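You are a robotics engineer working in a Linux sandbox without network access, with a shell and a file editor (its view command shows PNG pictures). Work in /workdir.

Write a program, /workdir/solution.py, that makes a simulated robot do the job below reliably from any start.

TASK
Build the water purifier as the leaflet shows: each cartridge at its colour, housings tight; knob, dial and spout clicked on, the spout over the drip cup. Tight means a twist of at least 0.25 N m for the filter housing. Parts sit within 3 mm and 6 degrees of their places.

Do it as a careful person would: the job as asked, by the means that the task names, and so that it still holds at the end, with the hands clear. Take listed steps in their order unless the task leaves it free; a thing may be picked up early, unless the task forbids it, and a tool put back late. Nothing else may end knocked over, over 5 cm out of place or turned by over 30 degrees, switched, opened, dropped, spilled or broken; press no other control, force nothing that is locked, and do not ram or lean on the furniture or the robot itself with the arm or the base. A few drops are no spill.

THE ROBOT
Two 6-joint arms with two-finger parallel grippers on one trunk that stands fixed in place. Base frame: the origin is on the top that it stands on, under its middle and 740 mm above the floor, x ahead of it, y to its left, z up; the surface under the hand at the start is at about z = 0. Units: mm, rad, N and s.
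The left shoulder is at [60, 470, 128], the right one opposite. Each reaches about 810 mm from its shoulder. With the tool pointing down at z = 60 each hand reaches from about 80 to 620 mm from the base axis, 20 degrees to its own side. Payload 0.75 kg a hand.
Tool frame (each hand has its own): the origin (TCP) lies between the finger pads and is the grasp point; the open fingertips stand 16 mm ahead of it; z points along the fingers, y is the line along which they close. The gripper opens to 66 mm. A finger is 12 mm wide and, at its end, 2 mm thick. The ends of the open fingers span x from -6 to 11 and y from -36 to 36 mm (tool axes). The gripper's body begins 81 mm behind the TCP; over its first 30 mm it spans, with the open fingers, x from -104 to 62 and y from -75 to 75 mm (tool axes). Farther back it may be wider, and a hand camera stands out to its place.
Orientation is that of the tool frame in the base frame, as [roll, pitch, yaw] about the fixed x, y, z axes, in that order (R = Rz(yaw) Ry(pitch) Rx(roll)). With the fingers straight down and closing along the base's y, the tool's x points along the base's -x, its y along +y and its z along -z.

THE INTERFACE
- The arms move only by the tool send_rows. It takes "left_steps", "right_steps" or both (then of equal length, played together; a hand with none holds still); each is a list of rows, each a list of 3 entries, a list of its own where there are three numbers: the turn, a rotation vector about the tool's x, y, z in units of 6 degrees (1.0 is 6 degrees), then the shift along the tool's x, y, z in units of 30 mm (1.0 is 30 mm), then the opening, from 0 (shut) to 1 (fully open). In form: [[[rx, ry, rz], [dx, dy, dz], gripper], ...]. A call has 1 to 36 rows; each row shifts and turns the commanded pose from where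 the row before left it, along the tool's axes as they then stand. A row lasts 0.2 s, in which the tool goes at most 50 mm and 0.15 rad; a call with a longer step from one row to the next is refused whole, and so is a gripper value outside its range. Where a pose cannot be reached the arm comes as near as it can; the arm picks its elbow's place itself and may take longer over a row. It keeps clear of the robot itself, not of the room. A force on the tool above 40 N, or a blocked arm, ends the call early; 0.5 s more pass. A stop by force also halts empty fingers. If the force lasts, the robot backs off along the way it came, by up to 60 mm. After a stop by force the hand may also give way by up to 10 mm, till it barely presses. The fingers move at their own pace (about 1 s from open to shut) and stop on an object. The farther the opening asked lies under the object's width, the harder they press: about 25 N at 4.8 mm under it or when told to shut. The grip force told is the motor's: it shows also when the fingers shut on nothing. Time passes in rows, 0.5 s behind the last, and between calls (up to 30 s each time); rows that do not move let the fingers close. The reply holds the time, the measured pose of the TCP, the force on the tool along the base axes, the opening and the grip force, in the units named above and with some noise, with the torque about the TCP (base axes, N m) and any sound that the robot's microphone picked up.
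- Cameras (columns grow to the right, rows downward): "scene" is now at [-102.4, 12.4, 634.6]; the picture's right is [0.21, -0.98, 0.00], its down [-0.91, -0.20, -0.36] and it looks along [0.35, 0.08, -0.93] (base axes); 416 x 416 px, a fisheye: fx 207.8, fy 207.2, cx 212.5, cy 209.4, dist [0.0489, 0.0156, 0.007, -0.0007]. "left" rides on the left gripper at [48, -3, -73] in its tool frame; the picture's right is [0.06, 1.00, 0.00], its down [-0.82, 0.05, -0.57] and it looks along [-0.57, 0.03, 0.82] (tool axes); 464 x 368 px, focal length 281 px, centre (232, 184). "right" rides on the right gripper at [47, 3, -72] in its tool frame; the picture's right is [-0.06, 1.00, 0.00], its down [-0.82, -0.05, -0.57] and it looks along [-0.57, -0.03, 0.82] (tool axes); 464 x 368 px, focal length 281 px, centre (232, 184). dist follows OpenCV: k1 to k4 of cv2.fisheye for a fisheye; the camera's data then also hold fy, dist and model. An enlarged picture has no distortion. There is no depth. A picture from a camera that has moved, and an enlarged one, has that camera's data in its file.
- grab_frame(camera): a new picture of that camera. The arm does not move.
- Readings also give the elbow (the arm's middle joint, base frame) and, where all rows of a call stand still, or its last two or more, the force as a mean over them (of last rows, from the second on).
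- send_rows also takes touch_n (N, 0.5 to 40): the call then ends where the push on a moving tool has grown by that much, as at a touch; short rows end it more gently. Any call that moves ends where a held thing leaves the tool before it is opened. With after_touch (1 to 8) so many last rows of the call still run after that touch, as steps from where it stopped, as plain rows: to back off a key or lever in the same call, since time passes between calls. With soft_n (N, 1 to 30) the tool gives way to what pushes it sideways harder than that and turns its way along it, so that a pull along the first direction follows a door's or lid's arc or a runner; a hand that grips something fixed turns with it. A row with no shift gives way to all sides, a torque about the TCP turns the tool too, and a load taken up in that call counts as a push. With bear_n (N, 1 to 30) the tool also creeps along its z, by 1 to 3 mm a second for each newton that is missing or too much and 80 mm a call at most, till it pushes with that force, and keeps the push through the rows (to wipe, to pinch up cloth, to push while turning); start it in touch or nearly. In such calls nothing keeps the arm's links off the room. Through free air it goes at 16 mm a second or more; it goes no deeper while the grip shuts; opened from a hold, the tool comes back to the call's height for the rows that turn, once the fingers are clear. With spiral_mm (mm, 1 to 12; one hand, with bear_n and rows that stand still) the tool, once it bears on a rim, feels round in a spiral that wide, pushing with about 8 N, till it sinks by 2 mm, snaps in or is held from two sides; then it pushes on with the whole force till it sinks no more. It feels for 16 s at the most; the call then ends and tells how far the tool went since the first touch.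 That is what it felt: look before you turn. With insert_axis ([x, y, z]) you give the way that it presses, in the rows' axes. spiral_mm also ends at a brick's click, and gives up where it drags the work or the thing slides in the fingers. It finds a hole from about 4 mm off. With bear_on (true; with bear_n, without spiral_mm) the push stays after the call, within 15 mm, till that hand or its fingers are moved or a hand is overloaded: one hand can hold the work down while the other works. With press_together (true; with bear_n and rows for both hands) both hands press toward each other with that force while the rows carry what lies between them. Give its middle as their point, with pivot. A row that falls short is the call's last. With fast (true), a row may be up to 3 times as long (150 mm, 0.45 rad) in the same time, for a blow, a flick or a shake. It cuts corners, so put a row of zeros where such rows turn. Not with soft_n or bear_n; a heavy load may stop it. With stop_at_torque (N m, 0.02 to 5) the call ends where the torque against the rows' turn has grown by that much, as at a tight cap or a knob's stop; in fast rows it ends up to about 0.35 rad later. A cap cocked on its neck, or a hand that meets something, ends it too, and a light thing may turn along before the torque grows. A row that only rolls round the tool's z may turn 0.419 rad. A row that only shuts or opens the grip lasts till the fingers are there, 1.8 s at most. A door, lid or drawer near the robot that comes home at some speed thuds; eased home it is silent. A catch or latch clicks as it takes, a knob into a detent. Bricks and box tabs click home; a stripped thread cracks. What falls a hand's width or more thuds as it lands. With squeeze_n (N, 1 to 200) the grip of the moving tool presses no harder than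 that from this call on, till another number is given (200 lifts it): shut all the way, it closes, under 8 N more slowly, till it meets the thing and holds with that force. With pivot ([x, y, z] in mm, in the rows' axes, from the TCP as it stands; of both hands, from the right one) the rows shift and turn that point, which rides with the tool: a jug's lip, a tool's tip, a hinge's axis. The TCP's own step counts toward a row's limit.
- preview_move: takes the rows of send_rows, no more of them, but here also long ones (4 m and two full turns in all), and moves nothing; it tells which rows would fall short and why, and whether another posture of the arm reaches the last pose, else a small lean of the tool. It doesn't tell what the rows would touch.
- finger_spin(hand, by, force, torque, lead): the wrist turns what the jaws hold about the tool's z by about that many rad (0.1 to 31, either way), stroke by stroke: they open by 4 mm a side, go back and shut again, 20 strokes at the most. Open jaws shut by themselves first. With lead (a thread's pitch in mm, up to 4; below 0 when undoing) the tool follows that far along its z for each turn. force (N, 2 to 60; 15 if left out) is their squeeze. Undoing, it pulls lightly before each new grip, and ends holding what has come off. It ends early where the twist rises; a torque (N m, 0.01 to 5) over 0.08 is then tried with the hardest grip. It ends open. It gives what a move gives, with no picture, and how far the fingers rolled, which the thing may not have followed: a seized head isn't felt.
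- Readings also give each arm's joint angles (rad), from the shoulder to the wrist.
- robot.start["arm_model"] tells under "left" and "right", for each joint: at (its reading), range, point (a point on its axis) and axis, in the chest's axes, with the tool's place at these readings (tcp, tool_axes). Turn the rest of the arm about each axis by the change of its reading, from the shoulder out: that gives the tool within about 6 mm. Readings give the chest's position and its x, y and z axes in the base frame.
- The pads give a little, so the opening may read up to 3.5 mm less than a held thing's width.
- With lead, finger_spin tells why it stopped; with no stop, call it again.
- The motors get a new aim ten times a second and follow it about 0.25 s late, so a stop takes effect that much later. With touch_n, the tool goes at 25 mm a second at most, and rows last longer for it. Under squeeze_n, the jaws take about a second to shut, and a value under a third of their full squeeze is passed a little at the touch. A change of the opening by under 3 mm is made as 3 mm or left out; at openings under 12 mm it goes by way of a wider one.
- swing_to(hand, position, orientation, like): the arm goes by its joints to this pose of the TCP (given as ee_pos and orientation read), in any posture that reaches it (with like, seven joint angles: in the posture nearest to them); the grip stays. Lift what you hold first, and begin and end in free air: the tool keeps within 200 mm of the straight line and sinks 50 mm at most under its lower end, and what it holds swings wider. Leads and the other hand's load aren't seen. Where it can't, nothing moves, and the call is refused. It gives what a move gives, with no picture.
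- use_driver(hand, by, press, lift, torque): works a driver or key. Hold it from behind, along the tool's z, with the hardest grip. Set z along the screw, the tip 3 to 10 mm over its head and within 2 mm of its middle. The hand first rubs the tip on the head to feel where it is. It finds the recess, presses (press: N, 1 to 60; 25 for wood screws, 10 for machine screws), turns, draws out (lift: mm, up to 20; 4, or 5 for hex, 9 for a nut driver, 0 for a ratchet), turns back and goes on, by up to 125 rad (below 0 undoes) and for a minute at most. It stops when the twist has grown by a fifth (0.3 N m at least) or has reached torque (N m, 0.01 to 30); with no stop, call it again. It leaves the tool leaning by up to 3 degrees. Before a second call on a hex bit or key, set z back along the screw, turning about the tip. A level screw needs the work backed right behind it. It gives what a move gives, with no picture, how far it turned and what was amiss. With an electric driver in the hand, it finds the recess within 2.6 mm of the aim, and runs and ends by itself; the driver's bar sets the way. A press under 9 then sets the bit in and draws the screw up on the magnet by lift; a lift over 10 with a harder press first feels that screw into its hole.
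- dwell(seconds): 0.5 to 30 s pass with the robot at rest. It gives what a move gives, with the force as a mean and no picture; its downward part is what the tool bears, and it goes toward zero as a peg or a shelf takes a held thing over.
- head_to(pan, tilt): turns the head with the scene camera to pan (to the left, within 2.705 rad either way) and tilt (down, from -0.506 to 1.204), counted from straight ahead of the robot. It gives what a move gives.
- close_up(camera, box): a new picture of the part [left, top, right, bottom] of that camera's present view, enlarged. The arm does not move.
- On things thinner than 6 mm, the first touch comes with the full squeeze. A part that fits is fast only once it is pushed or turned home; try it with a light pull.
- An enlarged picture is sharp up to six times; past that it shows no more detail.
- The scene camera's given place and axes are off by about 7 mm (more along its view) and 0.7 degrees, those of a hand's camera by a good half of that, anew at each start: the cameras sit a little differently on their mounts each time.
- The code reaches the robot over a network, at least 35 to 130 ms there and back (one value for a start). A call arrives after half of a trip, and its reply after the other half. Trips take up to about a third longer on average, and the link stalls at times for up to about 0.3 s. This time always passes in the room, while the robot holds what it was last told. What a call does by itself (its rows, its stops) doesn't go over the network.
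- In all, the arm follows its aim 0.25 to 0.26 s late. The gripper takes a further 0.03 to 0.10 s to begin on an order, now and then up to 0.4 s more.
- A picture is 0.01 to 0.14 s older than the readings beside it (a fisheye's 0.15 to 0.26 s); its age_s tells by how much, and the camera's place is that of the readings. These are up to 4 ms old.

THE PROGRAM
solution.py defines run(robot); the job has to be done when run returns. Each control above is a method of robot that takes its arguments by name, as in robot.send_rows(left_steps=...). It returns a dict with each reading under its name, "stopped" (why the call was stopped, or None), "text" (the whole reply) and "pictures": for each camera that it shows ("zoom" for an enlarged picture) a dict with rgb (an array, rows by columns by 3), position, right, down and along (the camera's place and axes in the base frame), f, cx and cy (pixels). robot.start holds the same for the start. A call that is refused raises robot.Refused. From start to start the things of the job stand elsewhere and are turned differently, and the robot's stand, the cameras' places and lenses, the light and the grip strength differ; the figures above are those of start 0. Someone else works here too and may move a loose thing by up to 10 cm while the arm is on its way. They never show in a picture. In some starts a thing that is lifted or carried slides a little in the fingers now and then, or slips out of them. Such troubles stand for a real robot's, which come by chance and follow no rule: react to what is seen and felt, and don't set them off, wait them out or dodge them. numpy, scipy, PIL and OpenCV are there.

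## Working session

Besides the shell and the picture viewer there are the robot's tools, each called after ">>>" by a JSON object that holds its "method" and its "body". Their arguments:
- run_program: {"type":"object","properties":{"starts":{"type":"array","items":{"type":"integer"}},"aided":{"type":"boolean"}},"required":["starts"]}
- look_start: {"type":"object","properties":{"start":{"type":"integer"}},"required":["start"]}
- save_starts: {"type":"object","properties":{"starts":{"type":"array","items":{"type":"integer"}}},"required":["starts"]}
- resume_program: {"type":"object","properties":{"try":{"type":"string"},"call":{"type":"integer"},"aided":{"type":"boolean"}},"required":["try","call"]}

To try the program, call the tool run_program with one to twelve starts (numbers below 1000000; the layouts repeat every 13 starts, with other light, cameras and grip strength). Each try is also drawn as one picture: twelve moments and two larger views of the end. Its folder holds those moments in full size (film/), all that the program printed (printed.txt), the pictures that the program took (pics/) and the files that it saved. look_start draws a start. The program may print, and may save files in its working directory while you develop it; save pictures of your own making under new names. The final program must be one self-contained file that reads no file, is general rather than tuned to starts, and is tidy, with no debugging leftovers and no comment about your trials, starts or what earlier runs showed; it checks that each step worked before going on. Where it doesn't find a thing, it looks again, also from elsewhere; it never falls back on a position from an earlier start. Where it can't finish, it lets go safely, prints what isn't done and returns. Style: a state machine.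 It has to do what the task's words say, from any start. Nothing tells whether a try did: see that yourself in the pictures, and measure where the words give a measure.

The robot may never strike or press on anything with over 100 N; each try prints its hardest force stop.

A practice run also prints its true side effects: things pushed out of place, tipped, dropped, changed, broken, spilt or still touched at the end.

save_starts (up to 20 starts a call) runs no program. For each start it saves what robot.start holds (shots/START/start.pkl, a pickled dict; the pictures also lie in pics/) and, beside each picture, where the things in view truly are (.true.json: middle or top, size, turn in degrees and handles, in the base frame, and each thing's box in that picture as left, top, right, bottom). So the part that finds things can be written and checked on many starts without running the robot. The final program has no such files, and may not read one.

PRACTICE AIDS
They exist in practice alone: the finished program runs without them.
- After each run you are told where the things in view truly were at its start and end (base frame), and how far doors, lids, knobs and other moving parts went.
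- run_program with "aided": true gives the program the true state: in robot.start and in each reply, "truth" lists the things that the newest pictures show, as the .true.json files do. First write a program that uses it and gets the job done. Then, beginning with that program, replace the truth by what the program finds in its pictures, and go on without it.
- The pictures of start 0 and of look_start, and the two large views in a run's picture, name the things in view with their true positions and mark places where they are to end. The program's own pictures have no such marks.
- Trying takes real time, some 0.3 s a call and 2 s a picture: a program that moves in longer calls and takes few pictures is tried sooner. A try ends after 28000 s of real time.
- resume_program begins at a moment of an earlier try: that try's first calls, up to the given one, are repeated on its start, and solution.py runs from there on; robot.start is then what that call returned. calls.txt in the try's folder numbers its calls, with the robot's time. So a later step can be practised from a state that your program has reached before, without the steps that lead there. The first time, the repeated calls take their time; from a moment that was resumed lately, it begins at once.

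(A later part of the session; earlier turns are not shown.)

```bash
cd /workdir/dev; cat t_sp.py; echo ------; cat t_spy.py; echo ------; cat src/65_scan.py
```

```text
import glob
plain_run=run
def run(robot):
    k=int(os.getcwd().split('start')[-1])
    if robot.start['t']>0:
        job,state=load_state(robot,sorted(glob.glob('/workdir/runs/060_start%d/s*_inspect.pkl'%k))[-1])
        job.part.seat=pose_of(turn(2,-81*DEG),job.part.seat[:3,3]); job.move.goal=job.bench.base@job.part.seat
        return drive(job,'inspect')
    if not 7000<=k<9000: return plain_run(robot)
    SPY[0]=Spy(robot); job=Job(SPY[0])
    drive(job,'orient',lambda job,name:name=='choose')
    for p in job.bench.parts[:13]:
        p.done=True
        if p.kind in(BOWL,DRIP_CUP): job.bench.fixtures.insert(0,cylinder(27,0,144 if p.kind is BOWL else 51,(job.bench.base@p.seat)[:2,3]))
    spout=job.bench.parts[-1]; true_seat=spout.seat; spout.seat=true_seat@pose_of(turn(2,(9 if k%2 else -9)*DEG)) if k<8000 else true_seat
    plain=Job.inspect
    def inspect(self):
        if self.part is spout and self.clicked() and spout.seat is not true_seat:
            spout.seat=true_seat; self.move.goal=self.bench.base@true_seat
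        return plain(self)
    Job.inspect=inspect
    drive(job,'choose')
------
import pickle, time, sys, os, io, traceback
LOG=open('log.txt','w',buffering=1)
TXT=open('texts.txt','w',buffering=1)
SAGF=open('sag.txt','w',buffering=1)
np.set_printoptions(precision=2,suppress=True,linewidth=220)
def say(*a):
    print(*a,file=LOG); print('#',*a,file=TXT)
def note(arm,last,way):
    print(arm.side,arm.jaw,*np.round(np.r_[arm.aim,arm.read_joints,last,way,arm.drift,arm.friction,arm.reads('contact_force')],5),file=SAGF)
class Spy:
    def __init__(s,robot,n=0): s.r=robot; s.n=n; s.start=robot.start; s.Refused=robot.Refused; s.truth=robot.start.get('truth'); s.known={}
    def __getattr__(s,name):
        fn=getattr(s.r,name)
        def call(**kw):
            try: r=fn(**kw)
            except s.Refused as e:
                say('REFUSED',name,e); raise
            s.n+=1
            if r.get('truth'):
                s.truth=r['truth']
                for t in s.truth:
                    if 'base' in t['name']: s.known['base']=t
            short={k:(len(v) if k.endswith('steps') else np.round(v,2).tolist() if isinstance(v,(list,float)) else v) for k,v in kw.items()}
            text=r['text'] if name not in('grab_frame','close_up') else ''
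            keep=[l for l in text.split('\n') if not l.startswith(('left_','right_','chest','head pan','t:'))]
            print(s.n,name,short,r.get('t'),'|'.join(keep),file=TXT)
            if r.get('stopped') or 'heard:' in text or 'out of reach' in text: print('   !',s.n,r.get('stopped'),[l[:150] for l in keep if 'heard' in l or 'out of reach' in l],file=LOG)
            return r
        return call
SPY=[None]
def show(tag,view,items,scale=1.25):
    im=cv2.resize((255*(np.clip(view.rgb,0,255)/255)**.8).astype('u1'),None,fx=scale,fy=scale,interpolation=cv2.INTER_CUBIC)
    for shape,pose in items:
        e=shape.edges(carry(inverse(pose),view.eye)); P=carry(pose,e[:,:3]); u=view.project(P)[0]
        for a,w,ok in zip(u,e[:,9],view.shows(P)):
            if ok: cv2.circle(im,tuple(((a*scale-.5)*8).astype(int).tolist()),5,(255,0,0) if w>.9 else (0,255,0),-1,cv2.LINE_AA,3)
    cv2.imwrite('v%04d_%s.jpg'%(SPY[0].n,tag),im[...,::-1])
    with open('w%04d_%s.pkl'%(SPY[0].n,tag),'wb') as f: pickle.dump((cv2.imencode('.png',view.rgb.clip(0,255).astype('u1'))[1],view.f,view.centre,view.pose,np.packbits(view.free>.5),SPY[0].truth),f)
def show_bench(scan):
    b=scan.bench
    show('bench',scan.view,[(BASE,b.base)]+list(b.stands.items())+[(p.kind.shape,p.pose) for p in b.parts if p.pose is not None and not p.home],1.0)
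    bad=[(p.name,None if p.pose is None else versus(None,p.pose,p,b)) for p in b.parts if not p.home and (p.pose is None or SPY[0].truth and np.linalg.norm(versus(None,p.pose,p,b)[:3])>10)]
    if bad: say('BENCH off',bad)
def _shared():
    d={k:v for k,v in globals().items() if isinstance(v,(Kind,Lathe,SwanNeck,Slab,PurifierBase))}
    d.update({k:globals()[k] for k in 'WHITE PALE GREY BLACK BLUE CLEAR ORANGE WOOD CHROME'.split()}); return d
class _P(pickle.Pickler):
    def persistent_id(s,o):
        if isinstance(o,Spy): return 'robot'
        if isinstance(o,View): return 'view'
        if isinstance(o,(Kind,Lathe,SwanNeck,Slab,PurifierBase,tuple)):
            for k,v in s.shared.items():
                if v is o: return k
        if isinstance(o,type) and globals().get(o.__name__) is o and o.__module__==Job.__module__: return o.__name__
class _U(pickle.Unpickler):
    def persistent_load(s,k): return SPY[0] if k=='robot' else None if k=='view' else globals()[k]
def save_state(job,state):
    r=job.rig.reading; job.rig.reading={k:v for k,v in r.items() if k not in('pictures','truth')}
    with open('s%04d_%s.pkl'%(SPY[0].n,state),'wb') as f: p=_P(f); p.shared=_shared(); p.dump((job,state,SPY[0].n))
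    job.rig.reading=r
def upgrade(job):
    if not hasattr(job,'last_survey'): job.last_survey=None
    for a in job.rig.arms:
        if not hasattr(a,'drift'): a.drift,a.friction=np.zeros(6),FRICTION
def load_state(robot,path):
    SPY[0]=Spy(robot); job,state,n=_U(open(path,'rb')).load(); SPY[0].n=n; job.rig.take(robot.start); upgrade(job); return job,state
def true_pose(t):
    c=np.array(t['centre'],float); yaw=t['yaw']*DEG
    if 'swan' in t['name']:
        R=turn(2,yaw-np.pi/2)@turn(1,t['tilt']*DEG); return pose_of(R,c-R@[31,0,62.5])
    if t['tilt']>45:
        R=turn(2,yaw)@turn(1,t['tilt']*DEG); return pose_of(R,c-R[:,2]*t['size'][2]/2)
    return pose_of(turn(2,yaw),[*c[:2],t['foot_top_z'][0]])
def true_name(part): return {'spout':'swan-neck spout'}.get(part.name,part.name.rstrip(' 123'))
def versus(job,pose,part=None,bench=None):
    """own estimate of the middle minus the true one (in the calibrated frame), own tilt, true tilt"""
    part=part or job.part; bench=bench or job.bench
    T=[t for t in SPY[0].truth or [] if t['name']==true_name(part)]
    if not T or 'base' not in SPY[0].known: return np.full(5,np.nan)
    fix=bench.base@inverse(true_pose(SPY[0].known['base']))
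    mine=carry(pose,[31,0,62.5] if part.kind is SWAN_NECK else part.kind.shape.centre)
    t=min(T,key=lambda t:np.linalg.norm(carry(fix,t['centre'])-mine))
    return np.r_[mine-carry(fix,t['centre']),angle_between(pose[:3,2],UP)/DEG,t['tilt']].round(1)
def truth_of(name):
    T=SPY[0].truth or []; b=SPY[0].known.get('base')
    if not b: return ''
    B=inverse(true_pose(b))
    return ' ; '.join('%s z%s tilt %s yaw %d'%(carry(B,t['centre'])[:2].round(),t['foot_top_z'],t['tilt'],t['yaw']-b['yaw']) for t in T if name==t['name'] and np.all(np.abs(carry(B,t['centre'])[:2])<(170,80)))+' base %s %s'%(b['centre'],b['yaw'])
def drive(job,state,until=None):
    state=getattr(job,state); t0=time.time()
    while state:
        name=state.__name__
        if name not in('choose','screw','release'): save_state(job,name)
        if until and until(job,name): return
        if os.path.exists('/workdir/dev/STOP'): return
        say('--',SPY[0].n,name,round(job.rig.reading['t']),'real',round(time.time()-t0))
        part=job.part
        try: state=state()
        except (Trouble,SPY[0].Refused) as e:
            say('TROUBLE',name,e); state=job.recover(e)
        except Exception:
            say('CRASH',traceback.format_exc()); raise
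        if name in('inspect','leave_housing'): say('TRUTH',part.name,truth_of(true_name(part)))
def run(robot):
    SPY[0]=Spy(robot); job=Job(SPY[0]); k=int(os.getcwd().split('start')[-1])
    if k>=1000: globals()["MOST_TRIES"]=14 if k>=4000 else 7
    if 3000<=k<4000:
        plain=Job.measure_goal
        def off(self):
            plain(self)
            if self.kind is DRIP_GRILLE and self.part.tries<=1: self.bias=shifted(self.bias,2.8*turn(2,k*2.4)[:,0]); say('FORCED',2.8*turn(2,k*2.4)[:,0])
        Job.measure_goal=off
        plain_release=Job.release
        def release(self):
            if self.kind is DRIP_GRILLE and self.part.tries<=1 and self.entry: self.bias=shifted(self.bias,-2.8*turn(2,k*2.4)[:,0])
            return plain_release(self)
        Job.release=release
    if 4000<=k<6000:
        rnd=np.random.default_rng(k); plain_bring=Job.bring; plain_send=Arm.send; dropped=set(); armed=[False]
        def bring(self):
            armed[0]=self.part.name not in dropped and (k<5000 or rnd.random()<.4); dropped.add(self.part.name)
            try: return plain_bring(self)
            finally: armed[0]=False
        def send(self,rows,**kw):
            if not armed[0] or len(rows)<8: return plain_send(self,rows,**kw)
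            armed[0]=False; n=rnd.integers(1,len(rows)-5); jaw=min((self.opening+5)/66,1)
            plain_send(self,rows[:n]+[[a,b,jaw] for a,b,_ in rows[n:n+3]]); plain_send(self,[[[0,0,0],[0,0,0],0.]]); say('FORCED DROP at',self.pose[:3,3]); self.rest()
            return 'the held thing left the tool'
        Job.bring,Arm.send=bring,send
    if 6000<=k<7000:
        plain_bring=Job.bring; plain_plan=Job.plan; stage={}
        def plan(self):
            n=self.part.name
            if self.kind.shape.round and stage.get(n,0) in(0,2):
                if stage.get(n,0)==2:
                    for lean,roll,d in((0,0,150),(.6,1,200),(.5,-2,170)):
                        if self.aim_camera(self.arm,self.part.pose[:3,3],lean,roll,d): self.sight(self.part.pose,8,[0],.02)
                if stage.get(n,0)==0 or k<6500: self.part.pose=self.part.pose@flipped(self.kind.shape)
                else: self.part.fallen=True
                stage[n]=stage.get(n,0)+1; say('PRETEND',n,stage[n])
            return plain_plan(self)
        def bring(self):
            if stage.get(self.part.name)==1 and self.move.goal[2,2]>.9:
                stage[self.part.name]=2; self.move=self.bench.plan_rest(self.part,self.arm,self.grip)
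            return plain_bring(self)
        Job.plan,Job.bring=plan,bring
    if 1000<=k<5000 or 6000<=k<7000:
        drive(job,'orient',lambda job,name:name=='choose')
        for p in job.bench.parts[:13 if k<2000 else 11 if k>=6500 else 9]:
            p.done=True
            if p.kind in(BOWL,DRIP_CUP): job.bench.fixtures.insert(0,cylinder(27,0,144 if p.kind is BOWL else 51,(job.bench.base@p.seat)[:2,3]))
        return drive(job,'choose')
    drive(job,'orient')
def off_heading(job,pose):
    """own heading minus the true one, both against the base"""
    T=[t for t in SPY[0].truth or [] if 'swan' in t['name']]; b=SPY[0].known.get('base')
    if not T or not b: return 'nan'
    return '%.1f'%((heading(inverse(job.bench.base)@pose)/DEG+90-(T[0]['yaw']-b['yaw'])+180)%360-180)
------
# ---------------------------------------------------------- finding things

# The scores that are needed to believe that a part lies in some way.
USUAL, ON_STUB, FALLEN, LEANING = 0.42, 0.5, 0.55, 0.6


def tones(view):
    """Per pixel: how much lighter and how much bluer it is than the bare table around it."""
    small = np.log(cv2.resize(view.rgb, None, fx=1 / 8, fy=1 / 8, interpolation=cv2.INTER_AREA).clip(4))
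    shown = cv2.resize(view.free, small.shape[1::-1], interpolation=cv2.INTER_AREA)[..., None]
    table = np.median(small[shown[..., 0] > 0.9], axis=0)
    for reach, width in ((30, 0.2), (16, 0.1), (9, 0.06), (6, 0.05)):
        off = small - table
        unlike = (off ** 2 + 8 * (off - off.mean(2, keepdims=True)) ** 2).mean(2, keepdims=True)
        weight = shown * np.exp(-unlike / width ** 2)
        table = table + blurred(weight * off, reach) / (blurred(weight, reach)[..., None] + 0.01)
    tone = np.log(blurred(view.rgb, 1.0).clip(4)) - cv2.resize(table, view.rgb.shape[1::-1])
    return np.dstack([tone.mean(2), tone[..., 2] - tone[..., 0]]).astype(np.float32)


def changes(view, before):
    """Where a picture differs from an earlier one from the same place, or where that one showed nothing."""
    step = np.log(blurred(view.rgb, 1.0).clip(4) / blurred(before.rgb, 1.0).clip(4))
    step = np.abs(step - np.median(step[::5, ::5], axis=(0, 1))).max(2)
    return cv2.dilate(((blurred(step, 1.5) > 0.07) | (before.free < 1)).astype(np.float32), np.ones((5, 5)))


def postures(shape):
    """The ways in which a shape rests on a level top over the origin: as it is laid out, and after a fall."""
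    if shape is SPOUT:
        return [], [turned(lying(shape), 6)]
    upright, inverted, sideways = np.eye(4)[None], flipped(shape)[None], turned(lying(shape), 7.5)
    return {RING: ([upright], []), CARTRIDGE: ([upright], [sideways[:24]]),
            HOUSING: ([sideways, upright], [inverted])}.get(shape, ([upright], [inverted, sideways]))


def tumbles(shape):
    """The ways in which a shape may lean on something, a little over the origin."""
    if shape is SPOUT:
        tilts = rotation(np.c_[grid((-0.2, 0, 0.2), (-0.3, 0, 0.3)), np.zeros(9)])
        axes = turned(pose_of(tilts[:, None] @ lying(shape)[:, :3, :3]).reshape(-1, 4, 4), 9)[:, :3, :3]
    else:
        count = int(shape.size ** 2 / 11)
        slopes = np.arccos(np.linspace(0.99, {RING: 0.3, CARTRIDGE: 0}.get(shape, -0.9), count))
        axes = turn(2, np.arange(count) * 2.4) @ turn(1, slopes)
    return pose_of(axes, UP * 15 - axes @ shape.centre)


def settled(bench, shape, pose):
    """The pose nearest to this one in which a shape rests on a level top."""
    ways, middle = np.concatenate(sum(postures(shape), [])), carry(pose, shape.centre)[:2]
    if shape in (RING, CARTRIDGE):
        ways = np.concatenate([ways, ways @ flipped(shape)])
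    likeness = (ways * pose)[:, :3, 2 * shape.round:3].sum((1, 2))
    return shifted(ways[likeness.argmax()], np.r_[middle, bench.floor(middle[None])])


def rested(shape, pose, eye, solids, reach=75):
    """The pose moved along the line of sight till the shape meets something."""
    poses = shifted(pose, span(reach, 1.5)[:, None] * unit(carry(pose, shape.centre) - eye))
    points = spread_over(poses, surface_points(shape, 24))
    return poses[np.argmax(np.minimum(clearance(points, solids), points[..., 2].min(-1)) < -0.5)]


def surfaced(shape, pose, eye, slack=5.0):
    """The pose drawn back along the line of sight if it has the shape deeper in the table than errors explain."""
    sunk, way = -slack - carry(pose, surface_points(shape))[:, 2].min(), eye - carry(pose, shape.centre)
    return shifted(pose, max(sunk, 0) * way / max(way[2], 40))


def distinct(shape, poses):
    """Of the poses near the first one, those that are unlike all before them."""
    kept = []
    for pose in poses:
        gaps = [(np.linalg.norm(carry(pose, shape.centre) - carry(other, shape.centre)),
                 pose[:3, 2] @ other[:3, 2]) for other in kept]
        if not gaps or gaps[0][0] < 50 and all(gap > 8 or parallel < 0.97 for gap, parallel in gaps):
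            kept.append(pose)
    return kept


class Scan:
    """A picture of the table in which the things of the job are looked for."""
    spots = grid(np.arange(-80, 700, 2.5), np.arange(-620, 621, 2.5))

    def __init__(self, view, bench, before=None):
        self.view, self.bench = view, bench
        self.changed = None if before is None else changes(view, before)
        self.tones = tones(view)
        self.places = np.c_[self.spots, bench.floor(self.spots)]
        self.telling = np.ones_like(view.free)  # how much a pixel's colour tells of a loose thing
        for label in BASE.labels[1:]:
            corners = view.project(carry(bench.base, label + grid((-34, 34), (-9, 9), [0])))[0]
            cv2.fillConvexPoly(self.telling, cv2.convexHull(corners.clip(-2e4, 2e4).astype(np.int32)), 0.45)
        self.telling *= view.free

    def coloured(self, colour, known=()):
        """The pixels of a colour, but for those that the known parts account for."""
        low, high = zip(*colour)
        mask = (cv2.inRange(self.tones, low, high) > 0) * self.telling
        for part in known:
            shape = part.kind.shape
            for pixel, depth in zip(*self.view.project(carry(part.pose, shape.samples))):
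                radius = int(shape.size / 13 * self.view.f / max(depth, 50) + 0.5)
                cv2.circle(mask, pixel.clip(-2e4, 2e4).astype(int).tolist(), radius, 0, -1)
        return mask

    def seen(self, points, solids):
        """Which of the points the picture shows."""
        seen = self.view.shows(points)
        for solid in solids:
            seen &= ~solid.hides(points, self.view.eye, 0.0)
        return seen

    def judge(self, shape, mask, pose, others, tilt=0.004):
        """Fits a shape near a pose. Returns how well it matches (at most 1) and the fit."""
        fit = fit_shape([self.view], shape, pose, [tilt, tilt, 0.08, 5, 5, 0.5], 4, others)
        samples = carry(fit.pose, shape.samples)
        seen = self.seen(samples, others)
        if not seen.any() or min(clearance(samples, others), samples[:, 2].min()) < -4:
            return 0.0, fit
        share = look_up(mask, self.view.project(samples[seen])[0]).mean()
        return fit.found * min(share / 0.75, 1) * min(fit.visible / 0.7, 1) ** 0.5, fit

    def search(self, shape, mask, ways, others, places, free=False):
        """Matches of a shape in one of the given ways at one of the places. If it is free, it
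        may be nearer or farther, and lean on whatever is there."""
        near = blurred(mask, 0.7 * shape.radius * self.view.f / self.view.eye[2])
        centres = places + UP * carry(ways[0], shape.centre)[2]
        keep = look_up(near, self.view.project(centres)[0]) > 0.06
        if places is self.places:
            keep[keep] = clearance(centres[keep, None], others) > 0
        sifted, poses, sigma = [], [], 1.5 if len(ways) == 1 else 2.0
        for way, some in product(ways, np.array_split(places[keep], keep.sum() // 5000 + 1)):
            pixels = self.view.project(some[:, None] + carry(way, shape.samples[::2]))[0]
            poses.append(shifted(way, some[look_up(mask, pixels).mean(1) > 0.4 + 0.15 * free]).astype(np.float32))
            if sum(map(len, poses)) > 150000:
                sifted, poses = [*sifted, promising(self.view, shape, np.concatenate(poses), sigma)], []
        if sifted and poses:
            poses = [promising(self.view, shape, np.concatenate(poses), sigma)]
        guesses = best_poses(self.view, shape, np.concatenate(sifted + poses), sigma, 12 + 12 * free, 6)
        if free:
            guesses = [rested(shape, pose, self.view.eye, others) for pose in guesses]
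            guesses = [pose for pose in guesses if clearance(carry(pose, surface_points(shape, 24)), others) < 7]
        return [self.judge(shape, mask, pose, others, 0.08 if free else 0.004) for pose in guesses]

    def find_leaflet(self):
        """The leaflet as a leaning card and the stand behind it, by its lower edge."""
        bright = cv2.morphologyEx(self.coloured(PALE), cv2.MORPH_OPEN, np.ones((3, 3))).astype(np.uint8)
        outline = self.view.project(carry(self.bench.base, grid((-166, 166), (-79, 79), (0, DECK))))[0]
        cv2.fillConvexPoly(bright, cv2.convexHull(outline.astype(np.int32)), 0)
        _, labels, stats, _ = cv2.connectedComponentsWithStats(bright)
        card = labels == 1 + np.argmax((stats[1:, cv2.CC_STAT_TOP] < 8) * stats[1:, cv2.CC_STAT_AREA])
        columns = np.flatnonzero(card.any(0))
        rays = self.view.rays(np.c_[columns, len(card) - card[::-1, columns].argmax(0)])
        edge = self.view.eye - rays * self.view.eye[2] / rays[:, 2:]
        slope = theilslopes(edge[:, 0], edge[:, 1])[0]
        offset = np.median(edge[:, 0] - slope * edge[:, 1])
        edge = edge[np.abs(edge[:, 0] - slope * edge[:, 1] - offset) < 6, 1]
        middle, half = (edge.min() + edge.max()) / 2, np.ptp(edge) / 2 + 5
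        foot = pose_of(turn(2, -np.arctan(slope)), (offset + slope * middle, middle, 0))
        return [box((0, -half, -5), (150, half, 320)).placed(foot @ pose_of(turn(1, 30 * DEG)))]

    def find_base(self):
        """Follows the base if it has been shifted."""
        bench = self.bench
        for steps in (np.zeros((1, 6)), grid([0], [0], span(0.5, 0.025), span(120, 4), span(120, 4), [0])):
            for pose in best_poses(self.view, BASE, nudged(bench.base, steps), 2.5, 3, 10):
                on_it = [solid.placed(pose @ inverse(bench.base))
                         for part in bench.parts if part.home for solid in part.solids]
                fit = fit_shape([self.view], BASE, pose, [0.002, 0.002, 0.03, 6, 6, 0.5], 6, on_it)
                if fit.visible < 0.04 and len(steps) == 1:
                    return
                if fit.found > 0.55 and fit.visible > 0.04:
                    say('head base %.2f %.2f' % (fit.found, fit.visible), step_between(bench.base, fit.pose) * (150, 150, 150, 1, 1, 1))  #dev
                    if np.linalg.norm(step_between(bench.base, fit.pose) * (150, 150, 150, 1, 1, 1)) > 2.5:
                        bench.move_base(level(fit.pose))
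                    return
        raise Trouble("the base is not to be seen")

    def find_stand(self, shape):
        """Finds the rings' board or the spout's block, unless it is still where it was."""
        stands = self.bench.stands
        known = stands.pop(shape, None)
        others = self.bench.solids(*(part for part in self.bench.parts if not part.home))
        wood = self.coloured(WOOD)
        if known is None or self.judge(shape, wood, known, others)[0] < 0.25:
            places = self.places[::3] * (1, 1, 0)
            matches = self.search(shape, wood, turned(np.eye(4), 4)[:45], others, places)
            score, fit = max(matches, key=lambda match: match[0], default=(0.0, None))
            known = fit.pose if score > 0.25 else known
        if known is not None:
            stands[shape] = known
        self.places = np.c_[self.spots, self.bench.floor(self.spots)]

    def still_there(self, part):
        """Whether a part lies where it is thought to, or may lie hidden there."""
        others = self.bench.solids(part)
        score, fit = self.judge(part.kind.shape, self.coloured(part.colour), part.pose, others)
        hidden = self.seen(carry(part.pose, part.kind.shape.samples), others).mean() < 0.5
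        return hidden or score > 0.35 and np.linalg.norm(step_between(part.pose, fit.pose)[3:]) < 8

    def has_left(self, part):
        """Whether the picture shows a part's place, and nothing of its colour there."""
        samples = carry(part.pose, part.kind.shape.samples)
        seen = self.seen(samples, self.bench.solids(part))
        pixels = self.view.project(samples[seen])[0]
        return seen.mean() > 0.6 and look_up(self.coloured(part.colour), pixels).mean() < 0.05

    def chances(self, part):
        """How a part may lie, the usual ways first: the score that is needed, the ways and the places."""
        shape, stands = part.kind.shape, self.bench.stands
        usual, fallen = postures(shape)
        yield from ((USUAL, ways, self.places) for ways in usual)
        if shape is SPOUT and PEG_BLOCK in stands:
            around = stands[PEG_BLOCK][:3, 3] + grid(span(24, 2), span(24, 2), [0])
            yield USUAL, turned(pose_of(SPOUT_ON_PEG[:3, :3], UP * SPOUT_ON_PEG[2, 3]), 5), around
        if part.losses:
            seats = np.array([carry(self.bench.base, twin.seat[:3, 3]) for twin in self.bench.twins(part)])
            if shape is SPOUT:
                yield ON_STUB, np.vstack([turned(np.eye(4), 4), turned(shifted(SPOUT_LOOSE, 3 * UP), 4)]), seats
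            else:
                yield USUAL, np.eye(4)[None], seats
            if shape is HOUSING:
                yield USUAL, np.eye(4)[None], seats + UP * BOWL.drop
        yield from ((FALLEN, ways, self.places if shape.round else self.places * (1, 1, 0)) for ways in fallen)
        if part.losses:
            near = np.linalg.norm(self.spots - part.losses[0][:2, 3], axis=1) < (120 if self.changed is None else 400)
            yield LEANING, tumbles(shape), self.places[near][::1 if shape.round else 3]

    def find_part(self, part):
        """Looks for a part all over the picture. Poses that have been followed up in vain count less."""
        shape, others, matches = part.kind.shape, self.bench.solids(part), []
        known = [other for other in self.bench.parts if part.losses and other.pose is not None and other.is_like(part)]
        for needed, ways, places in self.chances(part):
            if matches and needed > USUAL and not part.losses:
                break
            moved = part.losses and self.changed is not None
            vague = moved or needed == ON_STUB or shape is CUP and part.losses and needed > USUAL
            mask = self.coloured(WIDER.get(part.colour, part.colour) if vague else part.colour, known)
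            if moved:
                mask *= self.changed
            for score, fit in self.search(shape, mask, ways, others, places, needed == LEANING):
                missed = sum(np.linalg.norm((fit.pose - pose)[:3, 2:] * (25, 1)) < 10 for pose in part.leads)
                score *= fit.evenness if needed > USUAL else 1
                merit = score - 0.8 * needed - 0.15 * missed
                score > 0.3 and say('   search', part.name, needed, '%.2f' % score, fit.pose[:3, 3], fit.pose[:3, 2], '%.2f %.2f w%.2f' % (fit.found, fit.visible, fit.worst))  #dev
                if score > needed * (0.8 if moved else 1):
                    matches.append((merit, fit.pose))
        if matches:
            poses = [pose for _, pose in sorted(matches, key=lambda match: -match[0])]
            part.pose, part.rivals = poses[0], distinct(shape, poses)[1:10] * bool(part.losses)
            part.leads += (part.pose,) * bool(part.losses)

    def find_loose_things(self):
        """Checks the stands and the loose parts that are known, and looks for the others, the tall ones first."""
        for shape in (RING_BOARD, PEG_BLOCK):
            self.find_stand(shape)
        loose = [part for part in self.bench.parts if not part.home]
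        for part in loose:
            checkable = part.pose is not None and not part.fallen and not self.bench.entry(part, part.pose)
            if checkable and not self.still_there(part):
                part.pose = None
        for part in sorted(loose, key=lambda part: (part.kind is not FILTER, -part.kind.shape.size)):
            if part.pose is None:
                self.find_part(part)
```

```bash
cd /workdir/dev; cat src/30_vision.py; sed -n 1,120p src/20_shapes.py | head -5; grep -n "SPOUT_COLLAR\|SWAN_NECK\|class Part" -A1 src/20_shapes.py
```

```text
# ------------------------------------------------------------------ vision

def look_up(image, pixels):
    """Bilinear samples of an image at pixel positions of any shape."""
    flat = (pixels.reshape(-1, 2) - 0.5).astype(np.float32)
    padded = np.resize(flat, (-(-len(flat) // 1024), 1024, 2)) if len(flat) else np.zeros((1, 1, 2), np.float32)
    values = cv2.remap(image, padded, None, cv2.INTER_LINEAR, borderMode=cv2.BORDER_CONSTANT)
    return values.reshape((-1,) + image.shape[2:])[:len(flat)].reshape(pixels.shape[:-1] + image.shape[2:])


def blurred(image, sigma):
    return cv2.GaussianBlur(image, (0, 0), sigma)


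class View:
    """A pinhole picture, the pose of its camera and a mask of the pixels that show the room."""

    def __init__(self, rgb, f, centre, pose, free=None):
        self.rgb = np.asarray(rgb, np.float32)
        self.f, self.centre, self.pose = f, np.array(centre, float), pose
        self.free = np.ones(self.rgb.shape[:2], np.float32) if free is None else free
        self.free[:3], self.free[-3:], self.free[:, :3], self.free[:, -3:] = 0, 0, 0, 0
        self.cache = {}

    @property
    def eye(self):
        return self.pose[:3, 3]

    def project(self, points):
        c = (points - self.eye) @ self.pose[:3, :3]
        depth = np.maximum(c[..., 2], 1.0)
        return self.centre + self.f * c[..., :2] / depth[..., None], depth

    def rays(self, pixels):
        flat = (pixels - self.centre) / self.f
        return np.concatenate([flat, np.ones_like(flat[..., :1])], -1) @ self.pose[:3, :3].T

    def shows(self, points):
        return look_up(self.free, self.project(points)[0]) > 0.99

    def cover(self, points, margin):
        """Masks the outline of the points out."""
        pixels = np.clip(self.project(points)[0], -2e4, 2e4)
        hull = cv2.convexHull(pixels.astype(np.int32))
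        cv2.fillConvexPoly(self.free, hull, 0)
        cv2.polylines(self.free, [hull], True, 0, 2 * int(margin) + 1)
        self.cache = {}

    def slopes(self, sigma):
        """Per pixel: the colour gradient's energy, its doubled direction (two values),
        the brightness gradient (two values), the brightness, and the energy of mere grain."""
        soft = blurred(self.rgb, sigma)
        gx, gy = (cv2.Sobel(soft, -1, 1 - i, i, scale=1 / 8) for i in (0, 1))
        xx, yy, xy = (gx * gx).mean(2), (gy * gy).mean(2), (gx * gy).mean(2)
        grain = 5 * np.percentile((xx + yy)[self.free > 0][::7], 35) + (0.35 / sigma) ** 2
        return (np.dstack([xx + yy, xx - yy, 2 * xy]) * self.free[..., None],
                np.dstack([gx.mean(2), gy.mean(2), soft.mean(2)]), grain)

    def fine_slopes(self):
        if "fine" not in self.cache:
            self.cache["fine"] = self.slopes(1.0)
        return self.cache["fine"]

    def directions(self, sigma):
        """Per pixel, whatever the contrast: the edge's doubled and its signed direction."""
        if sigma not in self.cache:
            energy, bright, grain = self.slopes(sigma)
            scale = energy[..., :1] + np.float32(grain)
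            self.cache[sigma] = np.dstack([energy[..., 1:] / scale,
                                           bright[..., :2] / np.sqrt(scale) * self.free[..., None]])
        return self.cache[sigma]


def in_picture(view, poses, edges):
    """Pixels, depths and unit normals (out of the dark side) of a shape's edges at one or more poses."""
    relative = inverse(view.pose) @ poses
    axes = np.swapaxes(relative[..., :3, :3], -1, -2).astype(np.float32)
    points = edges[:, :3].astype(np.float32) @ axes + relative[..., None, :3, 3].astype(np.float32)
    depth = np.maximum(points[..., 2:], 1.0)
    flat = points[..., :2] / depth
    along, out = (edges[:, i:i + 3].astype(np.float32) @ axes for i in (3, 6))
    along, out = along[..., :2] - flat * along[..., 2:], out[..., :2] - flat * out[..., 2:]
    normal = unit(np.stack([along[..., 1], -along[..., 0]], -1))
    normal *= np.where((normal * out).sum(-1, keepdims=True) < 0, -1, 1)
    return view.centre + view.f * flat, depth[..., 0], normal


def doubled(normal):
    return np.stack([normal[..., 0] ** 2 - normal[..., 1] ** 2, 2 * normal[..., 0] * normal[..., 1]], -1)


def agreement(view, shape, poses, sigma, count):
    """How well the picture's edges run along the shape's, for many poses at once (at most 1)."""
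    poses = poses.copy()
    eyes = np.einsum("nji,nj->ni", poses[:, :3, :3], view.eye - poses[:, :3, 3])
    if shape.round:
        poses[:, :3, :3] = poses[:, :3, :3] @ turn(2, np.arctan2(eyes[:, 1], eyes[:, 0]))
        eyes = np.stack([np.hypot(eyes[:, 0], eyes[:, 1]), 0 * eyes[:, 0], eyes[:, 2]], 1)
    keys = np.round(unit(eyes) * 5).astype(int) @ (1, 16, 256)
    scores = np.zeros(len(poses))
    for key in np.unique(keys):
        members = np.flatnonzero(keys == key)
        edges = shape.edges(eyes[members].mean(0))
        edges = edges[edges[:, 10] != DARK_LINE]
        shares = np.cumsum(edges[:, 9]) / edges[:, 9].sum()
        edges = edges[np.searchsorted(shares, (np.arange(count) + 0.5) / count)]
        for some in np.array_split(members, 1 + len(members) * count // 50000):
            pixels, _, normal = in_picture(view, poses[some], edges)
            found = look_up(view.directions(sigma), pixels)
            score = (found[..., :2] * doubled(normal)).sum(-1)
            wrong_way = (edges[:, 10] == DARK_INSIDE) & ((found[..., 2:] * normal).sum(-1) < 0)
            scores[some] = np.where(wrong_way, 0, np.maximum(score, -0.2)).mean(1)
    return scores


def promising(view, shape, poses, sigma):
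    """The poses that a rough look at the picture does not rule out."""
    if len(poses) <= 3000:
        return poses
    return poses[np.argsort(-agreement(view, shape, poses, sigma, 20))[:max(3000, len(poses) // 25)]]


def best_poses(view, shape, poses, sigma, wanted, apart):
    """The few poses out of many that agree best with the picture, each unlike the better ones."""
    poses = promising(view, shape, poses, sigma)
    if not len(poses):
        return []
    poses = poses[np.argsort(-agreement(view, shape, poses, sigma, 100))]
    marks = poses[:, :3, 3:] + poses[:, :3, :3] @ np.diag([0.0 if shape.round else 60.0, 0.0, 60.0])
    chosen, left = [], np.ones(len(poses), bool)
    while left.any() and len(chosen) < wanted:
        i = np.argmax(left)
        chosen.append(pose_of(Rotation.from_matrix(poses[i, :3, :3]).as_matrix(), poses[i, :3, 3]))
        left &= np.linalg.norm(marks - marks[i], axis=1).max(1) > apart
    return chosen


@dataclass
class Fit:
    """A shape's pose and how well a picture bears it out."""
    pose: np.ndarray
    found: float = 0.0    # the share of its visible edges that were found there
    outline: float = 0.0  # the same for its outline alone
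    worst: float = 0.0    # the same for the direction of edges in which the fewest were found
    visible: float = 0.0  # the share of its edges that is visible
    information: np.ndarray = field(default_factory=lambda: np.zeros((6, 6)))

    @property
    def evenness(self):
        """1 if edges were found all round; less if they mostly run one way, as along any straight border."""
        return min(self.worst / (0.55 * self.found + 1e-9), 1)


def edge_candidates(view, edges, pixels, normal, reach):
    """For each edge point: the offsets (px) along its normal of the best few edges, and their strengths."""
    energy, bright, grain = view.fine_slopes()
    step = 0.5 if reach < 8 else 1.0
    offsets = span(reach + 1, step)
    line = pixels[:, None] + offsets[:, None] * normal[:, None]
    found, shade = look_up(energy, line), look_up(bright, line)
    aligned = (found[..., 1:] * doubled(normal)[:, None]).sum(-1)
    height = np.sqrt(np.maximum(found[..., 0] + aligned, 0) / 2)
    strength = np.maximum(aligned, 0) / (found[..., 0] + grain)
    rising = (shade[..., :2] * normal[:, None]).sum(-1) > 0
    strength[(edges[:, 10:] == DARK_INSIDE) & ~rising] = 0
    thin = edges[:, 10] == DARK_LINE
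    height[thin] = -shade[thin, :, 2]
    k = int(2 / step)
    dip = np.roll(shade[thin, :, 2], k, 1) + np.roll(shade[thin, :, 2], -k, 1) - 2 * shade[thin, :, 2]
    strength[thin] = np.maximum(dip, 0) ** 2 / (dip ** 2 + 16 * grain)
    before, here, after = height[:, :-2], height[:, 1:-1], height[:, 2:]
    places = offsets[1:-1] + step * 0.5 * (after - before) / np.maximum(2 * here - before - after, 1e-6)
    strength = (strength[:, 1:-1] * ((here > before) & (here >= after))) ** 2
    contrast = np.where(thin[:, None], 1.0, here) * (strength > 0)
    strength *= (contrast / np.maximum(contrast.max(1, keepdims=True), 1e-6)) ** 0.3
    best = np.argsort(-strength, 1)[:, :5]
    strength = np.take_along_axis(strength, best, 1)
    return np.take_along_axis(places, best, 1) * (strength > 0), strength


def fit_shape(views, shape, pose, spread, reach, blockers=(), expected=None, axes=np.eye(3)):
    """Moves a shape till its edges lie on those of the pictures.

    spread: how far it may turn (three angles) and shift (three lengths) from the expected pose,
    about and along the given axes. reach: how far off its edges may be at first, in mm."""
    expected = pose if expected is None else expected
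    both = np.kron(np.eye(2), axes)
    prior = both @ np.diag(1 / np.square(spread)) @ both.T
    result = Fit(pose)
    for reach in [reach * 0.55 ** i for i in range(int(np.log(max(reach, 0.6) / 0.6) / 0.6) + 1)] + [0.0]:
        measured, total = [], 0.0
        for view in views:
            edges = shape.edges(carry(inverse(pose), view.eye))
            total += edges[:, 9].sum()
            edges = edges[view.shows(carry(pose, edges[:, :3]))]
            for solid in blockers:
                edges = edges[~solid.hides(carry(pose, edges[:, :3]), view.eye, 1.5)]
            if len(edges) < 6:
                continue
            pixels, depth, normal = in_picture(view, pose, edges)
            scale = view.f / np.median(depth)
            width = np.clip(reach * scale / 2, max(0.8, 0.15 * scale), 25)
            places, strength = edge_candidates(view, edges, pixels, normal, 2.5 * width)
            measured.append((view, edges, pixels, normal, places, strength, width, np.hypot(1.0, 0.2 * scale)))
        if not measured:
            return Fit(pose)
        for _ in range(4):
            information, pull, found, visible = np.zeros((6, 6)), np.zeros(6), np.zeros(8), np.full(8, 1e-9)
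            for view, edges, pixels, normal, places, strength, width, noise in measured:
                points = carry(pose, edges[:, :3])
                now, depth = view.project(points)
                misses = places - ((now - pixels) * normal).sum(1, keepdims=True)
                belief = strength * np.exp(-0.5 * (misses / width) ** 2)
                sure = belief.sum(1) / (belief.sum(1) + 0.15)
                miss = (belief * misses).sum(1) / (belief.sum(1) + 1e-9)
                lean = -((now - view.centre) * normal).sum(1, keepdims=True)
                slope = np.hstack([normal * view.f, lean]) / depth[:, None] @ view.pose[:3, :3].T
                jacobian = np.hstack([np.cross(points - pose[:3, 3], slope), slope])
                weighted = jacobian.T * (edges[:, 9] * sure / max(noise, width / 2) ** 2)
                information += weighted @ jacobian
                pull += weighted @ miss
                sectors = (normal @ turn(2, np.arange(6) * 30 * DEG)[:, :2, 0].T).T ** 4
                weights = np.vstack([edges[:, 9], edges[:, 9] == 1, edges[:, 9] * sectors])
                found += weights @ np.minimum(belief.max(1) / 0.5, 1)
                visible += weights.sum(1)
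            pose = nudged(pose, np.linalg.solve(information + prior, pull + prior @ step_between(pose, expected)))
        shares = found / visible
        result = Fit(pose, *shares[:2], shares[2:].min(), visible[0] / total, information)
    return result


def shows_other_end(view, shape, pose):
    """Whether the end of a marked shape that faces the camera is not the one that the pose would have there."""
    marked, inner, outer, least = shape.mark
    facing = unit(carry(inverse(pose), view.eye) - shape.centre)[2]
    spokes = turn(2, np.arange(36) * 10 * DEG)[:, None, :, 0] * np.arange(inner, outer, 0.3)[:, None]
    spokes = carry(pose, spokes + UP * shape.height * (facing > 0))
    spokes = spokes[view.shows(spokes).all(1)]
    if abs(facing) < 0.3 or len(spokes) < 12:
        return False
    shades = np.log(look_up(blurred(view.rgb.min(2) + view.rgb.mean(2), 1.5), view.project(spokes)[0]) + 16)
    contrast = np.median(np.abs(shades[:, 6:] - shades[:, :-6]).max(1))
    say('face %.2f contrast %.3f' % (facing, contrast))  #dev
    return (contrast > least) != (facing * marked > 0)


def seek_shape(views, shape, poses, spread, blockers=(), axes=np.eye(3), likely=(), toll=0.0):
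    """The fit of a shape near one of many poses; near a likely one unless it fits clearly better elsewhere.
    toll: what a fit loses for each mm and degree that it strays from the likely pose."""

    def merit(fit, bonus):
        strays = [np.linalg.norm(step_between(pose, fit.pose).reshape(2, 3), axis=1) / (DEG, 1) for pose in likely]
        return 0.8 * fit.outline + 0.2 * fit.found + bonus - toll * np.maximum(np.subtract(strays, 3), 0).sum()

    starts = [(pose, reach, 0.1) for pose in likely for reach in (2.5, 0.8)]
    starts += [(pose, 2.5, 0.0) for pose in best_poses(views[0], shape, poses, 1.0, 10, 2.5)]
    fits = [(fit_shape(views, shape, pose, spread, reach, blockers, axes=axes), bonus) for pose, reach, bonus in starts]
    say('   seek', ' '.join('%.2f' % fit.outline for fit, _ in fits))  #dev
    return max(fits, key=lambda pair: merit(*pair))[0]


# ------------------------------------------------------------------ shapes
# A shape tells the edges that an eye sees of it, as rows of
# (x, y, z, direction along the edge, direction out of the edge's dark side, weight, kind).

ANY_EDGE, DARK_INSIDE, DARK_LINE = 0, 1, 2
320:SPOUT_COLLAR = Kind(COLLAR, 36, (Hold(2), Hold(4.5, cost=0.5)), rest=0, entry=25)
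321:SWAN_NECK = Kind(SPOUT, 10, (Hold(88, 13, 0, 2), Hold(52, 11, 0.4, 24), Hold(52, 5, 0.8, 24),
322-                             Hold(120, 13, 0.2, 2, out=38)), rest=10.3, entry=15, clicks=True, long=True)
--
340:class Part:
341-    name: str
--
381:              ("spout collar", SPOUT_COLLAR, CHROME, BASE.stub), ("spout", SWAN_NECK, CHROME, BASE.stub)]
382-    return [Part(name, kind, colour, pose_of(turn(2, -90 * DEG), at + UP * kind.rest))
```

```bash
cd /workdir/dev; cat hd1.py; cat src/40_arm.py | sed -n 1,347p | grep -n "def \|class " ; sed -n 335,385p src/20_shapes.py
```

```text
import sys,glob,json,pickle,re,numpy as np,cv2
import lib
from lib import *
from PIL import Image
np.set_printoptions(precision=2,suppress=True,linewidth=220)
class _U(pickle.Unpickler):
    def persistent_load(s,k): return None if k in('robot','view') else getattr(lib,k)
def case(d):
    s=sorted(glob.glob(d+'/s*_inspect.pkl'))[-1]; w=sorted(glob.glob(d+'/w*.pkl'))[-1]
    if 'sight' not in w or int(w.split('/w')[-1][:4])-int(s.split('/s')[-1][:4])>5: return
    job=_U(open(s,'rb')).load()[0]
    if job.kind is not SWAN_NECK: return
    png,f,c,pose,free,truth=pickle.load(open(w,'rb'))
    rgb=cv2.imdecode(png,1); zoom=View(rgb,f,c,pose,np.unpackbits(free)[:rgb.shape[0]*rgb.shape[1]].reshape(rgb.shape[:2]).astype('f4'))
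    arm=job.arm
    p=sorted(glob.glob(d+'/pics/*_%s.png'%arm.side),key=lambda p:int(p.split('/')[-1].split('_')[0]))[-1]
    j=json.load(open(p[:-4]+'.json'))
    wide=View(np.array(Image.open(p).convert('RGB')),j['f'],(j['cx'],j['cy']),pose)
    for hull in Fingers(arm.opening).hulls(): wide.cover(carry(pose@inverse(arm.mount),hull),3+wide.f/140)
    l=[l for l in open(d+'/log.txt') if l.startswith('TRUTH spout ') and 'collar' not in l][-1]
    m=re.search(r'z\[36.0, 161.0\] tilt 0 yaw (-?\d+)',l)
    if not m: return
    return job,[wide,zoom] if f>1.2*j['f'] else [wide],(int(m[1])+180)%360-180
if __name__=='__main__':
  E=[]
  for d in sorted(glob.glob('/workdir/runs/05[2-7]_start*')+glob.glob('/workdir/runs/060_start*')):
    try: r=case(d)
    except Exception as e: print(d,'x',repr(e)[:80]); continue
    if not r: continue
    job,views,true=r
    lib.say=lambda *a:None; lib.versus=lambda *a:0
    fit=job.sight(job.goal,3,[0],0.006,expected=True,views=views)
    old=(step_between(job.goal,fit.pose)[2]/DEG-2)
    blockers=job.bench.built()+[s.placed(fit.pose) for s in SPOUT.blinds]
    seat=pose_of(place=job.part.seat[:3,3]); base=job.bias@job.bench.base
    b=fit_shape(views[:1],About(BASE,seat[:3,3]),base@seat,[0.003,0.003,0.03,2,2,1],3.5,blockers)
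    new=(heading(inverse(b.pose)@fit.pose)/DEG+90)
    E.append((true,old,new))
    print(d[14:],'true %3d old %5.1f new %5.1f'%(true,old,new),'spout %.2f base %.2f vis %.2f'%(fit.outline,b.found,b.visible),step_between(base@seat,b.pose)/[DEG,DEG,DEG,1,1,1],'lean %.0f'%(angle_between(job.goal[:3,3]+60*UP-views[0].eye,-UP)/DEG),flush=True)
  E=np.array(E); print((E[:,1:]-E[:,:1]).mean(0),(E[:,1:]-E[:,:1]).std(0))
17:class Trouble(Exception):
21:def tool_axes(bearing, lean):
26:def hand_points(opening):
42:class Arm:
45:    def __init__(self, rig, side):
66:    def links(self, q):
76:    def forward(self, q):
79:    def told(self, q):
83:    def solve(self, pose):
100:    def stretch(self, pose):
105:    def joint_step(self, q, pose, target):
113:    def levers(self, q, point):
117:    def pushing(self, pose, force):
122:    def outline(self):
130:    def solids(self):
139:    def reads(self, name):
143:    def read_pose(self):
147:    def read_joints(self):
152:    def joints(self):
156:    def pose(self):
160:    def opening(self):
165:    def lag(self, q, way):
170:    def send(self, rows, **options):
176:    def rest(self):
189:    def press(self, pushes, done=lambda: False):
202:    def outward(self):
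205:    def ease(self):
208:    def follow(self, path, free=True, relax=True, **options):
243:    def line(self, target, speed):
253:    def glide(self, target, speed=80, **options):
261:    def settle(self, target, within, point=PINCH, upright=1.0, tries=8):
280:    def travel(self, corners):
296:    def set_jaw(self, opening, squeeze=200):
302:    def look(self, around=None, zoom=1.0):
321:    def close_look(self, middle, size):
327:def camera_pose(picture):
332:class Rig:
335:    def __init__(self, robot):
341:    def take(self, reply):
DULL = (-0.9, 2.0), (-0.25, 0.12)
WIDER = {WHITE: DULL, PALE: DULL, GREY: DULL, CHROME: ((-1.5, 2.0), (-0.45, 0.1))}


@dataclass(eq=False)
class Part:
    name: str
    kind: Kind
    colour: tuple
    seat: np.ndarray         # where it belongs, in the frame of the purifier's base
    pose: np.ndarray = None  # where it is, if that is known
    home: bool = False       # whether it is on its seat
    done: bool = False       # whether it is also fast there
    losses: tuple = ()       # the poses from which it has gone missing since it was last lifted
    leads: tuple = ()        # the poses at which it has been made out since it went missing
    rivals: tuple = ()       # other poses that would explain the picture in which it has been made out
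    fallen: bool = False     # whether it has ever gone missing
    tried: tuple = ()        # the tool's poses at the grasps that have failed since it was last lifted
    turned: float = 0.0      # how far it has been screwed on
    tries: int = 0

    @property
    def solids(self):
        return [solid.placed(self.pose) for solid in self.kind.shape.solids]

    def is_like(self, other):
        return (self.kind, self.colour) == (other.kind, other.colour)

    def lose(self, pose):
        self.losses, self.pose, self.fallen = (*self.losses, pose), None, True
        self.home = self.done = False

    def swap(self, twin):
        """Lets a part just like this one take its role."""
        for name in ("pose", "losses", "leads", "rivals", "fallen", "tried"):
            vars(self)[name], vars(twin)[name] = getattr(twin, name), getattr(self, name)


def leaflet_steps():
    """The parts in the leaflet's order."""
    steps = [(f"sealing ring {i + 1}", SEAL, BLACK, at) for i, at in enumerate(BASE.heads)]
    steps += [(f"{name} cartridge", FILTER, colour, at)
              for name, colour, at in zip(("sediment", "carbon", "membrane"), (WHITE, BLACK, BLUE), BASE.heads)]
    steps += [(f"filter housing {i + 1}", BOWL, CLEAR, BASE.heads[i]) for i in (1, 0, 2)]
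    steps += [("month dial", MONTH_DIAL, ORANGE, BASE.dial_post), ("flow knob", FLOW_KNOB, BLUE, BASE.knob_post),
              ("drip cup", DRIP_CUP, GREY, BASE.seat), ("drip grille", DRIP_GRILLE, PALE, BASE.seat),
              ("spout collar", SPOUT_COLLAR, CHROME, BASE.stub), ("spout", SWAN_NECK, CHROME, BASE.stub)]
    return [Part(name, kind, colour, pose_of(turn(2, -90 * DEG), at + UP * kind.rest))
            for name, kind, colour, at in steps]
```

```bash
cd /workdir/runs/070_start113; ls; sed -n 735,880p calls.txt | cut -c1-170; cat pics/819_right.json; ls pics | tail -100 | grep png | tr '\n' ' '
```

```text
calls.txt
film
film.png
pics
printed.txt
solution.py
735 1227.2 s close_up
736 1227.4 s close_up
737 1227.6 s close_up
738 1229.9 s send_rows
739 1233.7 s send_rows
740 1233.7 s grab_frame
741 1234.0 s grab_frame
742 1235.9 s send_rows
743 1238.9 s send_rows
744 1240.1 s send_rows
745 1241.9 s send_rows
746 1244.0 s send_rows
747 1246.1 s send_rows
748 1246.9 s swing_to
749 1247.9 s send_rows
750 1248.7 s swing_to
751 1251.3 s send_rows
752 1254.9 s send_rows
753 1255.0 s close_up
754 1255.2 s close_up
755 1255.4 s close_up
756 1255.5 s close_up
757 1255.8 s close_up
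758 1256.0 s close_up
759 1256.1 s close_up
760 1256.3 s close_up
761 1270.6 s send_rows
762 1270.7 s grab_frame
763 1270.8 s close_up
764 1285.4 s send_rows
765 1290.8 s send_rows
766 1290.8 s grab_frame
767 1293.1 s send_rows
768 1293.8 s swing_to
769 1296.2 s send_rows
770 1301.0 s send_rows
771 1301.1 s close_up
772 1301.3 s close_up
773 1301.5 s close_up
774 1301.7 s close_up
775 1301.9 s close_up
776 1302.1 s close_up
777 1302.3 s close_up
778 1302.5 s close_up
779 1317.5 s send_rows
780 1317.6 s grab_frame
781 1317.7 s close_up
782 1330.5 s send_rows
783 1335.6 s send_rows
784 1335.7 s grab_frame
785 1338.7 s send_rows
786 1341.8 s send_rows
787 1342.6 s send_rows
788 1343.8 s send_rows
789 1344.8 s send_rows
790 1345.6 s swing_to
791 1347.8 s send_rows
792 1347.9 s grab_frame
793 1349.9 s send_rows
794 1350.7 s swing_to
795 1353.1 s send_rows
796 1357.7 s send_rows
797 1357.8 s close_up
798 1358.0 s close_up
799 1358.2 s close_up
800 1358.4 s close_up
801 1358.5 s close_up
802 1358.8 s close_up
803 1359.0 s close_up
804 1359.1 s close_up
805 1374.1 s send_rows
806 1374.2 s grab_frame
807 1374.3 s close_up
808 1388.0 s send_rows
809 1393.4 s send_rows
810 1393.4 s grab_frame
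811 1401.8 s send_rows
812 1403.8 s send_rows
813 1403.9 s grab_frame
814 1406.2 s send_rows
815 1407.0 s swing_to
816 1409.2 s send_rows
817 1413.8 s send_rows
818 1413.8 s close_up
819 1414.0 s close_up
820 1414.2 s close_up
821 1414.4 s close_up
822 1414.6 s close_up
823 1414.8 s close_up
824 1415.0 s close_up
825 1415.2 s close_up
826 1429.6 s send_rows
827 1429.7 s grab_frame
828 1429.8 s close_up
829 1446.0 s send_rows
830 1451.4 s send_rows
831 1451.4 s grab_frame
832 1453.6 s send_rows
833 1454.4 s swing_to
834 1456.6 s send_rows
835 1461.2 s send_rows
836 1461.3 s close_up
837 1461.5 s close_up
838 1461.7 s close_up
839 1461.9 s close_up
840 1462.1 s close_up
841 1462.3 s close_up
842 1462.5 s close_up
843 1462.7 s close_up
844 1477.3 s send_rows
845 1477.4 s grab_frame
846 1477.5 s close_up
847 1491.7 s send_rows
848 1497.1 s send_rows
849 1497.2 s grab_frame
850 1499.5 s send_rows
851 1500.2 s swing_to
852 1502.4 s send_rows
853 1507.0 s send_rows
854 1507.1 s close_up
855 1507.3 s close_up
856 1507.5 s close_up
857 1507.7 s close_up
858 1507.9 s close_up
859 1508.1 s close_up
860 1508.3 s close_up
861 1508.5 s close_up
862 1523.6 s send_rows
863 1523.6 s grab_frame
864 1523.7 s close_up
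865 1537.0 s send_rows
866 1542.4 s send_rows
867 1542.4 s grab_frame
868 1550.0 s send_rows
869 1551.0 s send_rows
870 1556.9 s send_rows
871 1557.0 s grab_frame
872 1559.3 s send_rows
873 1560.1 s swing_to
874 1562.3 s send_rows
875 1567.7 s send_rows
876 1567.8 s close_up
877 1568.0 s close_up
878 1568.2 s close_up
879 1568.4 s close_up
880 1568.6 s close_up
{"position": [208.6, -241.2, 293.3], "right": [-0.8005, 0.596, 0.0617], "down": [0.5225, 0.6438, 0.559], "along": [0.2935, 0.4797, -0.8268], "f": 281.2, "cx": 232.0, "cy": 184.0, "age_s": 0.033}897_zoom.png 898_zoom.png 899_zoom.png 900_zoom.png 901_zoom.png 902_zoom.png 903_zoom.png 905_right.png 906_zoom.png 909_right.png 915_zoom.png 916_zoom.png 917_zoom.png 918_zoom.png 919_zoom.png 920_zoom.png 921_zoom.png 922_zoom.png 924_right.png 925_zoom.png 928_right.png 932_left.png 937_zoom.png 938_zoom.png 939_zoom.png 940_zoom.png 941_zoom.png 942_zoom.png 943_zoom.png 944_zoom.png 946_left.png 947_zoom.png 952_right.png 955_right.png 958_right.png 965_right.png 968_right.png 976_right.png 979_right.png 985_zoom.png 986_zoom.png 987_zoom.png 988_zoom.png 989_zoom.png 990_zoom.png 991_zoom.png 992_zoom.png 994_right.png 995_zoom.png 998_right.png 
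```

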